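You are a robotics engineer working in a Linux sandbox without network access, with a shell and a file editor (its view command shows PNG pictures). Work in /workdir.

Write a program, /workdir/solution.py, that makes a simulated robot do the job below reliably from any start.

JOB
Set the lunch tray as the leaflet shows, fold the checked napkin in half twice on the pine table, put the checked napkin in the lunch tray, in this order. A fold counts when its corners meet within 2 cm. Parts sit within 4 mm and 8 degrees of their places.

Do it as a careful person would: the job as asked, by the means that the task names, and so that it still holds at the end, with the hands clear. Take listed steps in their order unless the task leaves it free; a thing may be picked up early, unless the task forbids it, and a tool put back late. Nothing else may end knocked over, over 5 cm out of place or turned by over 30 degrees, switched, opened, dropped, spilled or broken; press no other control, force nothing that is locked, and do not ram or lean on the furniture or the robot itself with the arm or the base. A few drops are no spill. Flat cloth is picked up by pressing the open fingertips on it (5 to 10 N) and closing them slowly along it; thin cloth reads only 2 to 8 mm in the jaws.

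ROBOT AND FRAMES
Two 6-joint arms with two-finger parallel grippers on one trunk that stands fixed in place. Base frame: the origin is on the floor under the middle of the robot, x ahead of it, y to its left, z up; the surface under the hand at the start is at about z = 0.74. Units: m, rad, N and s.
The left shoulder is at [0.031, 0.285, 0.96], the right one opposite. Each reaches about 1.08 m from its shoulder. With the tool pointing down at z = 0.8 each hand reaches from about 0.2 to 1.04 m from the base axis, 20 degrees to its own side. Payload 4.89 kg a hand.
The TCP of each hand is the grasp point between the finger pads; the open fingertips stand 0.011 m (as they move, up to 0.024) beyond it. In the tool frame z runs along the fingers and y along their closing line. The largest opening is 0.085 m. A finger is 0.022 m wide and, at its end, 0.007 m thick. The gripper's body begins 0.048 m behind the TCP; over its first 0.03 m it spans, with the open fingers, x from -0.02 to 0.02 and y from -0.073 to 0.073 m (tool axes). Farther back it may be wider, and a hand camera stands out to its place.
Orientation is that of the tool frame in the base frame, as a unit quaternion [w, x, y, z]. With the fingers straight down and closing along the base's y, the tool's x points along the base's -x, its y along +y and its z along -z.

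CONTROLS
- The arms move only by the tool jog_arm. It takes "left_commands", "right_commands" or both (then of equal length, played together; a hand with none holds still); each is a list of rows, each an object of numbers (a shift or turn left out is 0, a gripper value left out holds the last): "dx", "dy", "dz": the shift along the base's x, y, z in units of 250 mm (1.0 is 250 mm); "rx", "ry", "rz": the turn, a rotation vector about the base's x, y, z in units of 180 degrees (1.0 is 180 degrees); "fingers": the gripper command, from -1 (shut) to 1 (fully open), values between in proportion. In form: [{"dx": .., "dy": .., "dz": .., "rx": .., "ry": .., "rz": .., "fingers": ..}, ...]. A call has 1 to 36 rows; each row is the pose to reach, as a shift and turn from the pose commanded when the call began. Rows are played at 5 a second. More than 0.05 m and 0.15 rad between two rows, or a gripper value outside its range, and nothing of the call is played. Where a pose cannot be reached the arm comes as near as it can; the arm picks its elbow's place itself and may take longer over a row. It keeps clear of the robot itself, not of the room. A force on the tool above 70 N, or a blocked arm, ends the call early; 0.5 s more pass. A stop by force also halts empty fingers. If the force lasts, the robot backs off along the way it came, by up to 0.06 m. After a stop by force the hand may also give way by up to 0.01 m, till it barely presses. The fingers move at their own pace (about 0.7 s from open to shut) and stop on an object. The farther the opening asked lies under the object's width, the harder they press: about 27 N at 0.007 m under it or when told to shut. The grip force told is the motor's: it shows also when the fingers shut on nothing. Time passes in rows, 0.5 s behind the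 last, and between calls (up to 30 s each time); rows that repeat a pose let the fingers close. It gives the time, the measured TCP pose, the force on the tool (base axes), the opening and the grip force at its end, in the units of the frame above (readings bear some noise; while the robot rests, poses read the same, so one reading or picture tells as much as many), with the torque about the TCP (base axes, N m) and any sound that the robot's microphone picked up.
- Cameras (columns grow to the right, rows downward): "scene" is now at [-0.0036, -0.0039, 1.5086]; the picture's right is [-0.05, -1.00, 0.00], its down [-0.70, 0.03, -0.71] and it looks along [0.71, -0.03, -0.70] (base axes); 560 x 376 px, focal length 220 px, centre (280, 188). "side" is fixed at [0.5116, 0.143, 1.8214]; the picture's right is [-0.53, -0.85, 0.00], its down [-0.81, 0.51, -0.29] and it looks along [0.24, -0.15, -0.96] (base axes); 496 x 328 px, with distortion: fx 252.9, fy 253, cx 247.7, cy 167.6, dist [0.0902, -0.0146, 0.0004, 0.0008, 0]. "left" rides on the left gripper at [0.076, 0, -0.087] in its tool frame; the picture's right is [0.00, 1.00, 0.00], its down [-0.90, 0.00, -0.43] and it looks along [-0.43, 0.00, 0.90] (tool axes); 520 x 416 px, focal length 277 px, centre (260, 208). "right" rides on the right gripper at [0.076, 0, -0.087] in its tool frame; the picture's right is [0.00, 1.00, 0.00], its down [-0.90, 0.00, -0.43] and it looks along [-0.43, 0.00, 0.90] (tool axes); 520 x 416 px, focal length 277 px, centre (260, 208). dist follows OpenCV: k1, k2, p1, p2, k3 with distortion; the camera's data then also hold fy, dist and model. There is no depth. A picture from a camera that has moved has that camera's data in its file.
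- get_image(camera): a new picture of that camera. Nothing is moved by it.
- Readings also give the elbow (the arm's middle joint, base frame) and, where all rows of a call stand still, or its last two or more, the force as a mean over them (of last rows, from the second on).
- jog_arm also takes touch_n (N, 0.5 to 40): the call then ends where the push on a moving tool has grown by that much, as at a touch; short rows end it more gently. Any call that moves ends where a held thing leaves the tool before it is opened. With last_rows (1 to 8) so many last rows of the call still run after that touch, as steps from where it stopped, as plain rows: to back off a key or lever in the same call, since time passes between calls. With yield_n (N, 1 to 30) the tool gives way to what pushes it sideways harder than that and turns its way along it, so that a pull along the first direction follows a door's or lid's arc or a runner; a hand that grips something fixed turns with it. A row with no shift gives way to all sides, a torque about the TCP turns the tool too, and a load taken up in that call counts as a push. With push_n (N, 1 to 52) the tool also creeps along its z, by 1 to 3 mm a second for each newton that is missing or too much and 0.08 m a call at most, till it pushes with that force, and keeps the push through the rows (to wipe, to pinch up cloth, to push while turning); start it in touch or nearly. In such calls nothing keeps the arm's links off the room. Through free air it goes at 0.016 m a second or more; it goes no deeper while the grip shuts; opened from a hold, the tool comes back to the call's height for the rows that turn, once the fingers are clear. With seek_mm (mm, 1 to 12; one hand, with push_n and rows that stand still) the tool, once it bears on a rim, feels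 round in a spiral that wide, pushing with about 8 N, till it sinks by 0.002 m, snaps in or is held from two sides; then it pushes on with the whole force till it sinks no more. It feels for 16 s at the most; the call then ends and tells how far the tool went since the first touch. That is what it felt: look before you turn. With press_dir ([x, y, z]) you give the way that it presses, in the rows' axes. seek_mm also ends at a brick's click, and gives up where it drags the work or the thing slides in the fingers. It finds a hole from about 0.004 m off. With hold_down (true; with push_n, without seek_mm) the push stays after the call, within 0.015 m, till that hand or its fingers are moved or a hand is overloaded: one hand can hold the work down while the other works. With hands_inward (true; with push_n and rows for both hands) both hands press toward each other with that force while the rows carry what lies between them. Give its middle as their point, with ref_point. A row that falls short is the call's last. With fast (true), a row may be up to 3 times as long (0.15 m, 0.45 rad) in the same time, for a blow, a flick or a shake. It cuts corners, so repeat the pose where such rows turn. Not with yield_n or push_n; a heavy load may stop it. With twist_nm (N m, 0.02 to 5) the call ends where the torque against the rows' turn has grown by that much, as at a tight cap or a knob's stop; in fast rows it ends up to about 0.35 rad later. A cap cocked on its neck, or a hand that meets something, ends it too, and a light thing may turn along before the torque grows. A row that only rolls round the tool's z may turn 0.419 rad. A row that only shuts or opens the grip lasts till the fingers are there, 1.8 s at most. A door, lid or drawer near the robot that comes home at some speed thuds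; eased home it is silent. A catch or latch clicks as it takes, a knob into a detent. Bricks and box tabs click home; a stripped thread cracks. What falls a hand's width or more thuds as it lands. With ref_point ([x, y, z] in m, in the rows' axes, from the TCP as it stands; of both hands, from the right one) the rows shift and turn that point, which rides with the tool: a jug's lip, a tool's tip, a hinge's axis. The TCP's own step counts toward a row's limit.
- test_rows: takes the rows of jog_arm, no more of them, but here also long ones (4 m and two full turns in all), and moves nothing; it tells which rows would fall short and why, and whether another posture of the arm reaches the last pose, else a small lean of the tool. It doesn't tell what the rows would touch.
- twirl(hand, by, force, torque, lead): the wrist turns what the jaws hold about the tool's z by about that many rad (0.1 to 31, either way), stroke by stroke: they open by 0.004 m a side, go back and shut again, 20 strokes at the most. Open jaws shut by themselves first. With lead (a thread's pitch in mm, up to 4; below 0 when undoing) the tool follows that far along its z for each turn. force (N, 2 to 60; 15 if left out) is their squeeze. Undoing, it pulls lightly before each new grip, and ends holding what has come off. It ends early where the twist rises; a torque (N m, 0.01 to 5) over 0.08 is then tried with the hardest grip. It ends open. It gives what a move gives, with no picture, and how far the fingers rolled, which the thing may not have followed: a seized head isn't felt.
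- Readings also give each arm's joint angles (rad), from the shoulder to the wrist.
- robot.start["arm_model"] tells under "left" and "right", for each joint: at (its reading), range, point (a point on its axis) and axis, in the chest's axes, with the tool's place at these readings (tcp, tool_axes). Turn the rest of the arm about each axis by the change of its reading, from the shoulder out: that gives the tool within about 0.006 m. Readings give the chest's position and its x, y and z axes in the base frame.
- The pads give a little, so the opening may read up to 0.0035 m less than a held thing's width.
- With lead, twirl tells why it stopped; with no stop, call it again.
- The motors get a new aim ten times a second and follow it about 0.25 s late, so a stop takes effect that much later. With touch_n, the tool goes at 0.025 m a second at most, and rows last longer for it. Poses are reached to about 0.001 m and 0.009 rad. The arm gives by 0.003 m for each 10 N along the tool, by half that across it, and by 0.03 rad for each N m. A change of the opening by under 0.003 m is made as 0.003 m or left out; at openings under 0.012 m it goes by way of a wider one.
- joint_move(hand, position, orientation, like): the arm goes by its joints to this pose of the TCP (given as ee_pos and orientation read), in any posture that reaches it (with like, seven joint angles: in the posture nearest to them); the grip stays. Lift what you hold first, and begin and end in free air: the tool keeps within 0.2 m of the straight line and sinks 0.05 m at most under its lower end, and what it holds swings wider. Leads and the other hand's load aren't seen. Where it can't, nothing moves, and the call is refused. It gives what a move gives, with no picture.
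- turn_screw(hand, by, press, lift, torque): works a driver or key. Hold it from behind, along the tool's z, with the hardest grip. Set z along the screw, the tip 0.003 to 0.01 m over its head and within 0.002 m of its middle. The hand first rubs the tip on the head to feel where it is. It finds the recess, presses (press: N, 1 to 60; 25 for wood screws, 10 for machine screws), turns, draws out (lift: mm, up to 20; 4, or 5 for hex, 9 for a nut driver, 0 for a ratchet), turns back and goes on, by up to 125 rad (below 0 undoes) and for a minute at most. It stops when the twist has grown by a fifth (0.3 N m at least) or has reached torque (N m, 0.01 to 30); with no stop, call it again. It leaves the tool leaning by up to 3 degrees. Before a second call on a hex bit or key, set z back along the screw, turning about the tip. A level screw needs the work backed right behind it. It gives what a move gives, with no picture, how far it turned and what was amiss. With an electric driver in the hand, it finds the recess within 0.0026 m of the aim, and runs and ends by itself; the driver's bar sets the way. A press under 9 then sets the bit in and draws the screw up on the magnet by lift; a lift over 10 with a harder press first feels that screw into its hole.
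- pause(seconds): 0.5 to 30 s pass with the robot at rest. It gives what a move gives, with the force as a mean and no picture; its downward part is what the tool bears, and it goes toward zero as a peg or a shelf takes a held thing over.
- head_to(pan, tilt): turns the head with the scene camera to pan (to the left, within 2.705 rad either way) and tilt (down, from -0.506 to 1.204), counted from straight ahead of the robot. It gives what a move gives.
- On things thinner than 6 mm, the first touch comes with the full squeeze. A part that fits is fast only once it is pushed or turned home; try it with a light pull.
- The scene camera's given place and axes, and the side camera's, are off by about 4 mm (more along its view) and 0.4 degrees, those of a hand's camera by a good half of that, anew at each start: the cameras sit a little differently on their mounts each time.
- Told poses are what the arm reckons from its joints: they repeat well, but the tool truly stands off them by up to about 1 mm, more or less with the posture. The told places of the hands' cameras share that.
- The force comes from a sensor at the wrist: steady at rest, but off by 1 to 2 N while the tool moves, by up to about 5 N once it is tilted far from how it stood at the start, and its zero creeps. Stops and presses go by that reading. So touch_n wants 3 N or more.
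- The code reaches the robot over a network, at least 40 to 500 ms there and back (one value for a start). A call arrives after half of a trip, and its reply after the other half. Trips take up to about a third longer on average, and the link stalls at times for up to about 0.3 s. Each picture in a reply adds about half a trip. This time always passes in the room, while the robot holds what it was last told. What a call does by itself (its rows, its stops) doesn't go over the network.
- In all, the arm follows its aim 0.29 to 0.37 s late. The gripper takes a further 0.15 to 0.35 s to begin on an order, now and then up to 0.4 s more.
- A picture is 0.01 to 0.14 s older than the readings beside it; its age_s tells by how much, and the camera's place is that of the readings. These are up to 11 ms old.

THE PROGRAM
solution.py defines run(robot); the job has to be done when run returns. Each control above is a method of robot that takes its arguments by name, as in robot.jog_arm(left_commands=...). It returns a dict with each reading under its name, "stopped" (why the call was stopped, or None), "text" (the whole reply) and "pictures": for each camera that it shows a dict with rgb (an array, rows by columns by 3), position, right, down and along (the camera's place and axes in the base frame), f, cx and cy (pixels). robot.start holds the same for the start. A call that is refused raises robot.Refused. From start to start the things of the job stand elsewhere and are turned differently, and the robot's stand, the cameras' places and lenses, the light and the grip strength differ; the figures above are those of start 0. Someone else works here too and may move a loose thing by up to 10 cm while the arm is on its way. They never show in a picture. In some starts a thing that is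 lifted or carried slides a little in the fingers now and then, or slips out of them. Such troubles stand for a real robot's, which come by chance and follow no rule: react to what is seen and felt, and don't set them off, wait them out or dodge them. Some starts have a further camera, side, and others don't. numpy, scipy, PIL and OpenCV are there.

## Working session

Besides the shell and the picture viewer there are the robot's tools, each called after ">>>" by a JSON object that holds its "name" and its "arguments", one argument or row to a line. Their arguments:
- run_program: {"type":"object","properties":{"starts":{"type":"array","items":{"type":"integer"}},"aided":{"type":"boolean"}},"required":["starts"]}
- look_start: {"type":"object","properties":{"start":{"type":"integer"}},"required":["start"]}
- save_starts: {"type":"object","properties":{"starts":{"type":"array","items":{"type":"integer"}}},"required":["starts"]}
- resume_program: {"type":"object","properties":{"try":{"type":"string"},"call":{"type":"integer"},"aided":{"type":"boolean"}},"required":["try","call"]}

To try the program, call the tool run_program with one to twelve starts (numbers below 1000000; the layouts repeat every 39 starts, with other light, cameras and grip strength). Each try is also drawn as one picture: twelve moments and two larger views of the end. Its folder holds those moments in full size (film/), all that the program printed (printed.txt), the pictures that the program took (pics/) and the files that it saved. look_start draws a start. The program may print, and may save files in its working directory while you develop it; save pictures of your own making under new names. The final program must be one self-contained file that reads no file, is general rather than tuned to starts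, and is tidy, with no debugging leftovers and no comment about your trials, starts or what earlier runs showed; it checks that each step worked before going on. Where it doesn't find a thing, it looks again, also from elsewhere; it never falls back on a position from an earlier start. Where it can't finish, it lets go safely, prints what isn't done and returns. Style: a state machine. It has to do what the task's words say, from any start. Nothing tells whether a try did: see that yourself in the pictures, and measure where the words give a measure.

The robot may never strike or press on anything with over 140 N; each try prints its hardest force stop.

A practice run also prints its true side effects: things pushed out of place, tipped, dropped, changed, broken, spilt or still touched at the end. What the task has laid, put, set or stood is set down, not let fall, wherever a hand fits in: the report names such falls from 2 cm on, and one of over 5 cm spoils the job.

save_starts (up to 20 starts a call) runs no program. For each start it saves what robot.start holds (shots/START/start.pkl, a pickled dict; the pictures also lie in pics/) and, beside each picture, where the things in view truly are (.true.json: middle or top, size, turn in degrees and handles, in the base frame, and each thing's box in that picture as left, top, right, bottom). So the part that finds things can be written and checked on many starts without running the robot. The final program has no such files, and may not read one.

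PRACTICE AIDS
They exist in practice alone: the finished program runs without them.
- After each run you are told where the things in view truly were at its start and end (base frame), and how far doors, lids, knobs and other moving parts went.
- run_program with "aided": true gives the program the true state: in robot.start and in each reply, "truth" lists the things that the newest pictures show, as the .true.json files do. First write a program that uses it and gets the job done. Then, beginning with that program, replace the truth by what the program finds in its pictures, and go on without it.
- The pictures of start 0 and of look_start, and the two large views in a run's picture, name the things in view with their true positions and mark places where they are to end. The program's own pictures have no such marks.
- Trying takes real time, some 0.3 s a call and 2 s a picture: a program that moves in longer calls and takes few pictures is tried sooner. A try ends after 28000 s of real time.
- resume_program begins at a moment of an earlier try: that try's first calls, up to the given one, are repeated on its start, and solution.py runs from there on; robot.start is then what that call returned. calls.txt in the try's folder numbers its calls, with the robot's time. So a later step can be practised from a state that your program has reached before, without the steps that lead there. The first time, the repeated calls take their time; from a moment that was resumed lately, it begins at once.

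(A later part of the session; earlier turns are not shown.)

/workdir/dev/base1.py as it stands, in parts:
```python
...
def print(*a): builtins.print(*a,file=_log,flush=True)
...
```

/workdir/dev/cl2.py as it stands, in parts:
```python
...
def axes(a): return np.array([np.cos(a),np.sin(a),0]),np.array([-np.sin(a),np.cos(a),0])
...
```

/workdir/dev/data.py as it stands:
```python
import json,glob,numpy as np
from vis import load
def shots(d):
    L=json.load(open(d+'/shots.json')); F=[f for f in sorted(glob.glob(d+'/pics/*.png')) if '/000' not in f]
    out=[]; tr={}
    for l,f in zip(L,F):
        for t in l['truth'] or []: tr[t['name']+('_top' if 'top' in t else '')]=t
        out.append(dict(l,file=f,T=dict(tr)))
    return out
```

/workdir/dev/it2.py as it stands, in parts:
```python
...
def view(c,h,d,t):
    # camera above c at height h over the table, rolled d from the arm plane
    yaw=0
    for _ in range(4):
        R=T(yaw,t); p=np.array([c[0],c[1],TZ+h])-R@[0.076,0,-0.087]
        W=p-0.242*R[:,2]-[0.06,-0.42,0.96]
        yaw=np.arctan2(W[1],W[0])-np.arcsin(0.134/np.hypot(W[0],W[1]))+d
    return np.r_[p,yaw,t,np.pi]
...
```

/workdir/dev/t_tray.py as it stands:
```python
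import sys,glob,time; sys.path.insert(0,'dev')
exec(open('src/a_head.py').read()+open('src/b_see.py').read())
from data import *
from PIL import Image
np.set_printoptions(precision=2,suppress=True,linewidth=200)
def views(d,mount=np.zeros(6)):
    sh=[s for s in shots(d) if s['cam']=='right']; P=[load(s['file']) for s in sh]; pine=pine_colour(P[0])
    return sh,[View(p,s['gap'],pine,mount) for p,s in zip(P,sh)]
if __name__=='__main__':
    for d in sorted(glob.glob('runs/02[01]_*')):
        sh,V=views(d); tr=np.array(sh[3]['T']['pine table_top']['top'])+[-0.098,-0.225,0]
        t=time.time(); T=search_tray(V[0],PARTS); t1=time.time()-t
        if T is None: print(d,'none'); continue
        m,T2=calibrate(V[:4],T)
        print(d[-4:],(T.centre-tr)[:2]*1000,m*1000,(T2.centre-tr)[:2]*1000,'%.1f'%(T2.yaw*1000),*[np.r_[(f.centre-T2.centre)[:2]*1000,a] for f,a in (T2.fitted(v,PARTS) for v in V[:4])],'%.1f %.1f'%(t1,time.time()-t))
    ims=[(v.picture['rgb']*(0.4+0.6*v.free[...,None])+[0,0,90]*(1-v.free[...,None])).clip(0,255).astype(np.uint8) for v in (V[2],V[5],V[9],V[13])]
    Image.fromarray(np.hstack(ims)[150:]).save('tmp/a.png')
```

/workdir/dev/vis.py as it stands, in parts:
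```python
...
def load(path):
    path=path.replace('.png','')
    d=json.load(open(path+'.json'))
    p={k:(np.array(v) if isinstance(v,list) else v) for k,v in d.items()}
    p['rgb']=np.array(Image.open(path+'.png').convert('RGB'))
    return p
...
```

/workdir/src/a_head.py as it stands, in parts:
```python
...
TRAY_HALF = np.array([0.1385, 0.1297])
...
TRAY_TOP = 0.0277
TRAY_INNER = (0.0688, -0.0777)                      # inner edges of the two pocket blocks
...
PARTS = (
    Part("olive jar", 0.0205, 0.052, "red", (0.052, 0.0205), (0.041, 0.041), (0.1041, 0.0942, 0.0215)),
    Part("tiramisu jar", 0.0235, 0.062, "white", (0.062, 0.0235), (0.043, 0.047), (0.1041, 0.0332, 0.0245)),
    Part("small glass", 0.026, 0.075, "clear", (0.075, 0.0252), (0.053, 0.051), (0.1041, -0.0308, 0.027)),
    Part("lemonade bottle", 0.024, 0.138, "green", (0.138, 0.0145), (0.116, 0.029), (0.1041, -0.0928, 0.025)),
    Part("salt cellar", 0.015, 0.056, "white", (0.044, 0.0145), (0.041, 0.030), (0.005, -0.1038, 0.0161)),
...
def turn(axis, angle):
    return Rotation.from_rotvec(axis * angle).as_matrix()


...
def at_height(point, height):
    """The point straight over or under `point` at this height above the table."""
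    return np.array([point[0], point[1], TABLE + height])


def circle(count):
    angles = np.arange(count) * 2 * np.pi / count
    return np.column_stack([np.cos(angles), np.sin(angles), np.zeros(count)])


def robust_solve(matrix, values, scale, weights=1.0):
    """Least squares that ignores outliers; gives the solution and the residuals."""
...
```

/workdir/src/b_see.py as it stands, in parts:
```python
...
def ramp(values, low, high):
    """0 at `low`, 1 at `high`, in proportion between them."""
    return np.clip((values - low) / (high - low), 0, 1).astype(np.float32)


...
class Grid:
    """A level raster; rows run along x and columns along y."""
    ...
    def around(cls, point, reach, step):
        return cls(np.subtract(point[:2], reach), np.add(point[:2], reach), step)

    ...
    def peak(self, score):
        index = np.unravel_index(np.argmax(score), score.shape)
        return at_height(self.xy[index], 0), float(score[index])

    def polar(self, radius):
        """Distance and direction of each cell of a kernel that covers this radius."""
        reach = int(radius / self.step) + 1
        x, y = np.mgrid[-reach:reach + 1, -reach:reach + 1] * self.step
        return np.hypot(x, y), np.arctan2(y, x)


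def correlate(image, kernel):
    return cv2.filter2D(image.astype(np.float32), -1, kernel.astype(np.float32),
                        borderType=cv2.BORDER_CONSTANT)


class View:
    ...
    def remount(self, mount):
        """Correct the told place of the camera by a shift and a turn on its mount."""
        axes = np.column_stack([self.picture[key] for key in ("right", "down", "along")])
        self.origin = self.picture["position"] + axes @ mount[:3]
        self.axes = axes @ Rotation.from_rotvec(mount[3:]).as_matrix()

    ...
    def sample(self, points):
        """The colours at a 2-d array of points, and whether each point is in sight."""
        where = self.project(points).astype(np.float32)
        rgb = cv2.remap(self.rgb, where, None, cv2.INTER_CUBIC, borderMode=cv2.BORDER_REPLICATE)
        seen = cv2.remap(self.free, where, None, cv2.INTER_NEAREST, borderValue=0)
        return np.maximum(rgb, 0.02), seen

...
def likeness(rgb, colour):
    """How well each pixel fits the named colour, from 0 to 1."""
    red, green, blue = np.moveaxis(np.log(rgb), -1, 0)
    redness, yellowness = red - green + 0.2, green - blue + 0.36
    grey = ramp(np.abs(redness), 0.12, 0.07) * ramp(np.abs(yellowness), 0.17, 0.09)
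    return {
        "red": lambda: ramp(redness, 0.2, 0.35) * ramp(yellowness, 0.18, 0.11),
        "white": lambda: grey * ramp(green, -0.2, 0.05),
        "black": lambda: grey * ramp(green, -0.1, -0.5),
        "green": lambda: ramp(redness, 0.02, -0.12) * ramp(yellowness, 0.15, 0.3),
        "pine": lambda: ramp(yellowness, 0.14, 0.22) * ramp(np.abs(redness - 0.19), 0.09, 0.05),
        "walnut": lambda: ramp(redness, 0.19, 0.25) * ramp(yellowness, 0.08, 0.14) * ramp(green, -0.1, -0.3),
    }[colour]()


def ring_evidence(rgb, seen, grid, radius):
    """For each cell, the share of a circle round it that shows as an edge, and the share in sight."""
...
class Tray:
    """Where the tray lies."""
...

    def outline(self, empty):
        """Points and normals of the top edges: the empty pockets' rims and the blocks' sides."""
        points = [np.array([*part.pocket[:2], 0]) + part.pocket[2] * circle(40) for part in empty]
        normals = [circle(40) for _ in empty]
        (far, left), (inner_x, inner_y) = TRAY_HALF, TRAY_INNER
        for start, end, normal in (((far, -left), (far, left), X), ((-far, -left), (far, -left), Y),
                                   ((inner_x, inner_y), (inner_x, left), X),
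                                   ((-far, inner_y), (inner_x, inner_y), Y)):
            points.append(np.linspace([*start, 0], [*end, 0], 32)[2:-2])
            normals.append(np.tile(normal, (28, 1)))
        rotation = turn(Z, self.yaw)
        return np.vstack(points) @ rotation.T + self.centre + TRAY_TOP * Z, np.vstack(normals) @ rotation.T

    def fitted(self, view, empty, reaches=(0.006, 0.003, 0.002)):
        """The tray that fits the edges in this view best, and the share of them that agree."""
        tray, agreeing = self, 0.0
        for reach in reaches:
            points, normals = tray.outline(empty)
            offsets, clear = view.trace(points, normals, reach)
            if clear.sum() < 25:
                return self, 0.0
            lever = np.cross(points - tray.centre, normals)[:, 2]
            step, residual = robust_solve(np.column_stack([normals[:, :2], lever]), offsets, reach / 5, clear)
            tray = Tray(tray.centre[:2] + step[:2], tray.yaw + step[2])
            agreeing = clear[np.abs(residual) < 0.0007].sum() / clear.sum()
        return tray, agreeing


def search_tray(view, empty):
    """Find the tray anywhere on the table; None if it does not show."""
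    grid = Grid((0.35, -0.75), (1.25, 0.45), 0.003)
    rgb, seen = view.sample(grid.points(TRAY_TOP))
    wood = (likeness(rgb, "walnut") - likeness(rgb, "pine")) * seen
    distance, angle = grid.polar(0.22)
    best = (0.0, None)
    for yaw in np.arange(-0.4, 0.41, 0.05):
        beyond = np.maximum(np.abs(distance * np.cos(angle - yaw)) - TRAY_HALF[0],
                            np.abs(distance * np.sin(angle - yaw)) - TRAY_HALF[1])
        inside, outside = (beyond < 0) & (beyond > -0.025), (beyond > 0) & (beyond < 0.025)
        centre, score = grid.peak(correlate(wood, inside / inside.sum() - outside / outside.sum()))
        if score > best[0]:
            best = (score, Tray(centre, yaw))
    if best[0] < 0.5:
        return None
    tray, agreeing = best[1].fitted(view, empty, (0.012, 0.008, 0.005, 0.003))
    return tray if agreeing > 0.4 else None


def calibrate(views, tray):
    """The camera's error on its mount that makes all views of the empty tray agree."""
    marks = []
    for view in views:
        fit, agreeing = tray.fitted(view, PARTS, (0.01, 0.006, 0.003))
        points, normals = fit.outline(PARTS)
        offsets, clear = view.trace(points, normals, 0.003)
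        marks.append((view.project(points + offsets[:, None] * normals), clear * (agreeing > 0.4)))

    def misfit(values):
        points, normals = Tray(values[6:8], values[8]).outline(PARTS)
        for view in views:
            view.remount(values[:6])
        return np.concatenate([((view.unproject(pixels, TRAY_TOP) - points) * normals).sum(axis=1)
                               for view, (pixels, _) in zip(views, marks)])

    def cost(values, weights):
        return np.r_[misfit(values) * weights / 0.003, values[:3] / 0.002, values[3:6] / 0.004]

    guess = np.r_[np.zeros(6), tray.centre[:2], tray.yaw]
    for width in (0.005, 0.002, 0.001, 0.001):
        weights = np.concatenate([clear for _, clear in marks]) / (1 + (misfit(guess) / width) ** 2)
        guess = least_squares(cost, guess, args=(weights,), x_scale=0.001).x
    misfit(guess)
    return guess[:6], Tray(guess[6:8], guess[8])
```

View /workdir/tmp/a.png

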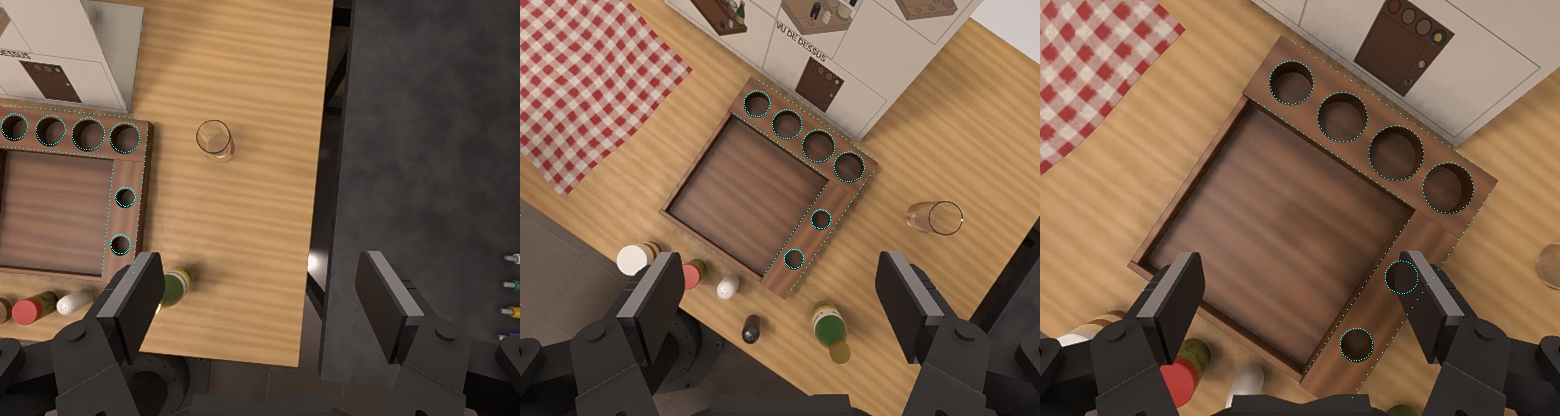

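```bash
cd /workdir; python3 - <<'E'
s=open('src/b_see.py').read()
a=s[s.index('    def outline(self, empty):'):s.index('def search_tray')]
b='''    def outline(self, empty):
        """Points and outward normals of the top edges: the outer sides first, then the inner ones."""
        (far, left), (inner_x, inner_y) = TRAY_HALF, TRAY_INNER
        points, normals = [], []
        for start, end, normal in (((far, -left), (far, left), X), ((-far, -left), (far, -left), -Y),
                                   ((inner_x, inner_y), (inner_x, left), -X),
                                   ((-far, inner_y), (inner_x, inner_y), Y)):
            points.append(np.linspace([*start, 0], [*end, 0], 32)[2:-2])
            normals.append(np.tile(normal, (28, 1)))
        for part in empty:
            points.append(np.array([*part.pocket[:2], 0]) + part.pocket[2] * circle(40))
            normals.append(-circle(40))
        rotation = turn(Z, self.yaw)
        return np.vstack(points) @ rotation.T + self.centre + TRAY_TOP * Z, np.vstack(normals) @ rotation.T

    def trace(self, view, empty, reach):
        """The outline with its offsets in this view; outer edges count only where their wall is hidden."""
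        points, normals = self.outline(empty)
        offsets, clear = view.trace(points, normals, reach)
        clear[:56] *= (((view.origin - points) * normals).sum(axis=1) < 0)[:56]
        return points, normals, offsets, clear

    def fitted(self, view, empty, reaches=(0.006, 0.003, 0.002)):
        """The tray that fits the edges in this view best, and the share of them that agree."""
        tray, agreeing = self, 0.0
        for reach in reaches:
            points, normals, offsets, clear = tray.trace(view, empty, reach)
            if clear.sum() < 25:
                return self, 0.0
            lever = np.cross(points - tray.centre, normals)[:, 2]
            step, residual = robust_solve(np.column_stack([normals[:, :2], lever]), offsets, reach / 5, clear)
            tray = Tray(tray.centre[:2] + step[:2], tray.yaw + step[2])
            agreeing = clear[np.abs(residual) < 0.0007].sum() / clear.sum()
        return tray, agreeing


'''
s=s.replace(a,b)
s=s.replace('''        points, normals = fit.outline(PARTS)
        offsets, clear = view.trace(points, normals, 0.003)
''','''        points, normals, offsets, clear = fit.trace(view, PARTS, 0.003)
''')
s+='''

def part_evidence(view, part, grid, foot=0.0):
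    """For each cell, how much it looks as if the part stood there, and how well that shows."""
    height, radius = part.rim
    rgb, seen = view.sample(grid.points(foot + height))
    ring, in_sight = ring_evidence(rgb, seen, grid, radius)
    ring = np.maximum(ring, 0) / np.maximum(in_sight, 0.6)
    distance = grid.polar(radius + 0.008)[0]
    disc = (distance < 0.8 * radius) / (distance < 0.8 * radius).sum()
    if part.colour == "clear":
        line = cv2.morphologyEx(np.log(rgb[..., 0]), cv2.MORPH_BLACKHAT, np.ones((5, 5), np.uint8))
        band = np.abs(distance - radius) < 0.0012
        colour = correlate(ramp(line, 0.1, 0.35) * seen, band / band.sum()) / np.maximum(in_sight, 0.6)
    elif part.colour == "green":
        rgb, seen = view.sample(grid.points(foot + 0.08))
        wide = (distance < 0.018) / (distance < 0.018).sum()
        colour = ramp(correlate(likeness(rgb, "green") * seen, wide), 0, 0.5)
    else:
        match = likeness(rgb, part.colour) * seen
        band = (distance > radius + 0.003) & (distance < radius + 0.008)
        colour = correlate(match, disc) * ramp(correlate(match, band / band.sum()), 0.8, 0.3)
    return np.sqrt(ring * np.maximum(colour, 0)), ramp(in_sight, 0.5, 0.9)


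def search_part(views, part, grid, foot=0.0):
    """The likeliest place of the upright part, by all these views together, and its score."""
    evidence = [part_evidence(view, part, grid, foot) for view in views]
    score = sum(score * sight for score, sight in evidence) / (sum(sight for _, sight in evidence) + 0.2)
    return grid.peak(score)
'''
open('src/b_see.py','w').write(s)
E
cat > dev/t_part.py <<'E'
exec(open('dev/t_tray.py').read().split("if __name__")[0])
R={}
for d in sorted(glob.glob('runs/021_*')):
    sh,V=views(d); T=search_tray(V[0],PARTS); m,T=calibrate(V[:4],T)
    for v in V: v.remount(m)
    grid=Grid((0.45,-0.7),(1.15,0.4),0.002); t=time.time(); out=[]
    for p in PARTS:
        c=np.array(sh[3]['T'][p.name]['centre'])
        far=np.linalg.norm(grid.xy-c[:2],axis=2)>0.015
        ev=[part_evidence(v,p,grid) for v in V[:4]]
        sc=sum(s*w for s,w in ev)/(sum(w for _,w in ev)+0.2)
        a,sa=grid.peak(sc*~far); b,sb=grid.peak(sc*far)
        out.append('%.2f/%.2f(%2.0f)'%(sa,sb,1000*np.linalg.norm((a-c)[:2])))
        if sb>0.6*sa: print('  ',p.name,c,b)
        for s,v in zip(sh,V):
            if s['tag'].endswith(p.name):
                c=np.array(s['T'][p.name]['centre']); g=Grid.around(c,0.13,0.0015); far=np.linalg.norm(g.xy-c[:2],axis=2)>0.012
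                s_,w=part_evidence(v,p,g); sc=s_*w/(w+0.2)
                R.setdefault((p.name,s['tag'][:2]),[]).append((g.peak(sc*~far)[1],g.peak(sc*far)[1]))
    print(d[-4:],*out,'%.1f'%(time.time()-t))
for k,v in R.items(): v=np.array(v); print(k,np.sort(v[:,0])[:4],np.sort(v[:,1])[-3:])
E
python3 dev/t_part.py
```

```text
   salt cellar [ 0.82 -0.46  0.77] [ 0.48 -0.36  0.74]
1003 0.80/0.37( 2) 0.84/0.48( 1) 0.52/0.22( 0) 0.66/0.34( 1) 0.74/0.58( 5) 0.71/0.36( 1) 2.0
   lemonade bottle [ 0.82 -0.49  0.81] [ 0.83 -0.51  0.74]
   pepper pot [ 0.91 -0.38  0.77] [ 0.53 -0.62  0.74]
1005 0.82/0.34( 1) 0.92/0.39( 2) 0.53/0.25( 1) 0.59/0.42( 2) 0.83/0.49( 1) 0.56/0.36( 4) 1.8
1007 0.76/0.36( 3) 0.92/0.48( 1) 0.54/0.25( 3) 0.68/0.37( 3) 0.83/0.43( 3) 0.77/0.32( 1) 1.8
   lemonade bottle [ 0.94 -0.41  0.81] [ 0.91 -0.4   0.74]
1010 0.84/0.36( 1) 0.92/0.38( 1) 0.51/0.22( 0) 0.50/0.40( 4) 0.85/0.40( 1) 0.67/0.34( 2) 1.8
   lemonade bottle [ 0.57 -0.33  0.81] [ 0.56 -0.31  0.74]
1013 0.77/0.36( 1) 0.91/0.48( 1) 0.53/0.23( 0) 0.61/0.55( 2) 0.85/0.45( 2) 0.79/0.37( 1) 1.7
   lemonade bottle [ 0.62 -0.36  0.81] [ 0.6  -0.34  0.74]
1017 0.80/0.36( 1) 0.92/0.46( 2) 0.55/0.27( 2) 0.59/0.50( 2) 0.83/0.46( 6) 0.61/0.31( 4) 1.7
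   lemonade bottle [ 1.   -0.46  0.81] [ 0.98 -0.45  0.74]
   salt cellar [ 0.88 -0.46  0.77] [ 0.48 -0.36  0.74]
1020 0.79/0.37( 1) 0.93/0.53( 2) 0.54/0.26( 2) 0.46/0.34( 4) 0.84/0.62( 4) 0.69/0.39( 1) 1.7
   tiramisu jar [0.66 0.   0.77] [ 0.48 -0.36  0.74]
   salt cellar [ 0.94 -0.25  0.77] [ 1.14 -0.46  0.74]
   pepper pot [ 0.6  -0.19  0.77] [ 1.12 -0.46  0.74]
1022 0.82/0.35( 0) 0.92/0.62( 2) 0.49/0.24( 2) 0.60/0.36( 2) 0.81/0.54( 7) 0.66/0.45( 1) 1.6
   lemonade bottle [ 0.9  -0.45  0.81] [ 0.82 -0.4   0.74]
1025 0.82/0.36( 1) 0.93/0.44( 2) 0.51/0.25( 1) 0.00/0.25(513) 0.83/0.44( 4) 0.77/0.36( 2) 1.7
   small glass [ 0.68 -0.43  0.78] [ 0.49 -0.15  0.74]
   lemonade bottle [ 0.86 -0.54  0.81] [ 0.89 -0.57  0.74]
1028 0.80/0.37( 1) 0.91/0.47( 2) 0.52/0.33( 1) 0.59/0.39( 1) 0.75/0.41( 7) 0.60/0.30( 2) 1.6
   lemonade bottle [ 0.82 -0.48  0.81] [ 0.8  -0.46  0.74]
1031 0.82/0.36( 1) 0.93/0.44( 1) 0.50/0.26( 0) 0.51/0.37( 4) 0.89/0.50( 1) 0.70/0.34( 1) 1.6
1038 0.82/0.36( 1) 0.92/0.48( 1) 0.54/0.27( 1) 0.67/0.24( 2) 0.90/0.52( 1) 0.74/0.39( 2) 1.6
('olive jar', 'ho') [0.6  0.65 0.66 0.67] [0.36 0.36 0.36]
('olive jar', 'at') [0.66 0.67 0.67 0.68] [0.39 0.41 0.42]
('tiramisu jar', 'ho') [0.73 0.75 0.76 0.77] [0.39 0.4  0.48]
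('tiramisu jar', 'at') [0.69 0.73 0.74 0.75] [0.41 0.42 0.44]
('small glass', 'ho') [0.5  0.51 0.51 0.53] [0.2  0.24 0.26]
('small glass', 'at') [0.51 0.52 0.52 0.52] [0.23 0.23 0.24]
('lemonade bottle', 'ho') [0.35 0.42 0.43 0.43] [0.42 0.43 0.43]
('lemonade bottle', 'at') [0.42 0.43 0.44 0.46] [0.47 0.47 0.49]
('salt cellar', 'ho') [0.64 0.65 0.65 0.67] [0.24 0.29 0.34]
('salt cellar', 'at') [0.65 0.67 0.69 0.69] [0.37 0.39 0.41]
('pepper pot', 'ho') [0.66 0.69 0.69 0.69] [0.32 0.33 0.34]
('pepper pot', 'at') [0.66 0.68 0.68 0.69] [0.29 0.32 0.4 ]
```

```bash
cd /workdir; python3 - <<'E'
s=open('src/b_see.py').read()
s=s.replace('''        rgb, seen = view.sample(grid.points(foot + 0.08))
        wide = (distance < 0.018) / (distance < 0.018).sum()
        colour = ramp(correlate(likeness(rgb, "green") * seen, wide), 0, 0.5)
''','''        cap = correlate(likeness(rgb, "gold") * seen, disc)
        rgb, seen = view.sample(grid.points(foot + 0.08))
        wide = (distance < 0.021) / (distance < 0.021).sum()
        colour = cap * ramp(correlate(likeness(rgb, "green") * seen, wide), 0.03, 0.25)
''')
s=s.replace('''        "pine": lambda''','''        "gold": lambda: ramp(redness, -0.08, 0.0) * ramp(yellowness, 0.2, 0.4),
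        "pine": lambda''')
s+='''

def measure_part(view, part, foot):
    """Fit the part's rim near `foot` (a point under it): the foot, the error of size, the share that fits."""
    height, radius = part.rim
    foot, swell, agreeing = np.array(foot), 0.0, 0.0
    normals = circle(72)
    shown = np.ones(72)
    if height < part.height:            # a dome: towards the camera its body hides the outline
        towards = (view.origin - foot) * [1, 1, 0]
        shown = normals @ towards < 0.45 * np.linalg.norm(towards)
    for reach in (0.005, 0.003, 0.002):
        points = foot + height * Z + (radius + swell) * normals
        offsets, clear = view.trace(points, normals, reach, dark_line=part.colour == "clear")
        clear = clear * shown
        if clear.sum() < 10:
            return foot, swell, 0.0
        step, residual = robust_solve(np.column_stack([normals[:, :2], np.ones(72)]), offsets, reach / 6, clear)
        foot[:2] += step[:2]
        swell += step[2]
        agreeing = clear[np.abs(residual) < 0.0005].sum() / shown.sum()
    return foot, swell, agreeing
'''
open('src/b_see.py','w').write(s)
E
python3 dev/t_part.py | tail -28 | grep -v "^   \(salt\|pepper\|tira\)"; cat > dev/t_meas.py <<'E'
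exec(open('dev/t_tray.py').read().split("if __name__")[0])
R={}; MM=np.load('tmp/mounts.npy')
for k,d in enumerate(sorted(glob.glob('runs/021_*'))):
    sh,V=views(d); T=search_tray(V[0],PARTS); m,T=calibrate(V[:4],T)
    for v in V: v.remount(m)
    for p in PARTS:
        H={}
        for s,v in zip(sh,V):
            if s['tag'].endswith(p.name):
                c=at_height(s['T'][p.name]['centre'],0); f,sw,a=measure_part(v,p,c+np.r_[np.random.uniform(-.002,.002,2),0])
                e=(f-c)*1000; H[s['tag'][:2]]=e
                R.setdefault((p.name,s['tag'][:2]),[]).append([e@-v.axes[:,1],e@v.axes[:,0],sw*1000,a])
        if len(H)==2: e=H['at']-H['ho']; R.setdefault((p.name,'df'),[]).append([e@-v.axes[:,1],e@v.axes[:,0],0,0]) if 0 else None
for k,v in R.items(): v=np.array(v); print('%-26s'%(k,),v.mean(0),v.std(0),v[:,3].min().round(2))
E
python3 dev/t_meas.py
```

```text
   lemonade bottle [ 0.62 -0.36  0.81] [ 0.6  -0.37  0.74]
1017 0.80/0.36( 1) 0.92/0.46( 2) 0.55/0.27( 2) 0.59/0.36( 2) 0.83/0.46( 6) 0.61/0.31( 4) 1.6
   lemonade bottle [ 1.   -0.46  0.81] [ 0.98 -0.47  0.74]
1020 0.79/0.37( 1) 0.93/0.53( 2) 0.54/0.26( 2) 0.46/0.35( 4) 0.84/0.62( 4) 0.69/0.39( 1) 1.6
1022 0.82/0.35( 0) 0.92/0.62( 2) 0.49/0.24( 2) 0.59/0.33( 2) 0.81/0.54( 7) 0.66/0.45( 1) 1.6
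   lemonade bottle [ 0.9  -0.45  0.81] [ 0.89 -0.41  0.74]
1025 0.82/0.36( 1) 0.93/0.44( 2) 0.51/0.25( 1) 0.00/0.14(513) 0.83/0.44( 4) 0.77/0.36( 2) 1.6
   small glass [ 0.68 -0.43  0.78] [ 0.49 -0.15  0.74]
1028 0.80/0.37( 1) 0.91/0.47( 2) 0.52/0.33( 1) 0.59/0.33( 1) 0.75/0.41( 7) 0.60/0.30( 2) 1.6
   lemonade bottle [ 0.82 -0.48  0.81] [ 0.79 -0.49  0.74]
1031 0.82/0.36( 1) 0.93/0.44( 1) 0.50/0.26( 0) 0.49/0.34( 4) 0.89/0.50( 1) 0.70/0.34( 1) 1.6
1038 0.82/0.36( 1) 0.92/0.48( 1) 0.54/0.27( 1) 0.67/0.27( 2) 0.90/0.52( 1) 0.74/0.39( 2) 1.6
('olive jar', 'ho') [0.6  0.65 0.66 0.67] [0.36 0.36 0.36]
('olive jar', 'at') [0.66 0.67 0.67 0.68] [0.39 0.41 0.42]
('tiramisu jar', 'ho') [0.73 0.75 0.76 0.77] [0.39 0.4  0.48]
('tiramisu jar', 'at') [0.69 0.73 0.74 0.75] [0.41 0.42 0.44]
('small glass', 'ho') [0.5  0.51 0.51 0.53] [0.2  0.24 0.26]
('small glass', 'at') [0.51 0.52 0.52 0.52] [0.23 0.23 0.24]
('lemonade bottle', 'ho') [0.49 0.6  0.61 0.62] [0.38 0.38 0.42]
('lemonade bottle', 'at') [0.54 0.54 0.58 0.58] [0.41 0.43 0.44]
('salt cellar', 'ho') [0.64 0.65 0.65 0.67] [0.24 0.29 0.34]
('salt cellar', 'at') [0.65 0.67 0.69 0.69] [0.37 0.39 0.41]
('pepper pot', 'ho') [0.66 0.69 0.69 0.69] [0.32 0.33 0.34]
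('pepper pot', 'at') [0.66 0.68 0.68 0.69] [0.29 0.32 0.4 ]
('olive jar', 'ho')        [ 0.21 -0.08 -0.4   0.83] [1.09 0.62 0.2  0.07] 0.72
('olive jar', 'at')        [ 0.09 -0.04 -0.51  0.81] [1.14 0.67 0.19 0.06] 0.71
('tiramisu jar', 'ho')     [ 0.66  0.   -0.24  0.93] [1.17 0.78 0.09 0.07] 0.81
('tiramisu jar', 'at')     [ 0.73 -0.17 -0.27  0.86] [1.12 0.73 0.11 0.06] 0.76
('small glass', 'ho')      [ 0.23 -0.51 -0.42  0.95] [1.09 0.54 0.09 0.09] 0.74
('small glass', 'at')      [-0.1  -0.27 -0.43  0.71] [1.06 0.68 0.26 0.07] 0.61
('lemonade bottle', 'ho')  [ 0.32 -0.25 -1.62  0.92] [1.08 0.65 0.1  0.07] 0.78
('lemonade bottle', 'at')  [ 0.32 -0.33 -1.57  0.96] [1.13 0.75 0.06 0.04] 0.9
('salt cellar', 'ho')      [ 0.02 -0.06  0.4   0.93] [1.1  0.53 0.07 0.05] 0.84
('salt cellar', 'at')      [-1.01 -0.22  0.09  0.9 ] [1.13 0.63 0.13 0.04] 0.84
('pepper pot', 'ho')       [-0.27 -0.31 -0.18  0.96] [1.01 0.79 0.11 0.05] 0.89
('pepper pot', 'at')       [-0.72 -0.25  0.15  0.97] [1.05 0.86 0.11 0.03] 0.91
```

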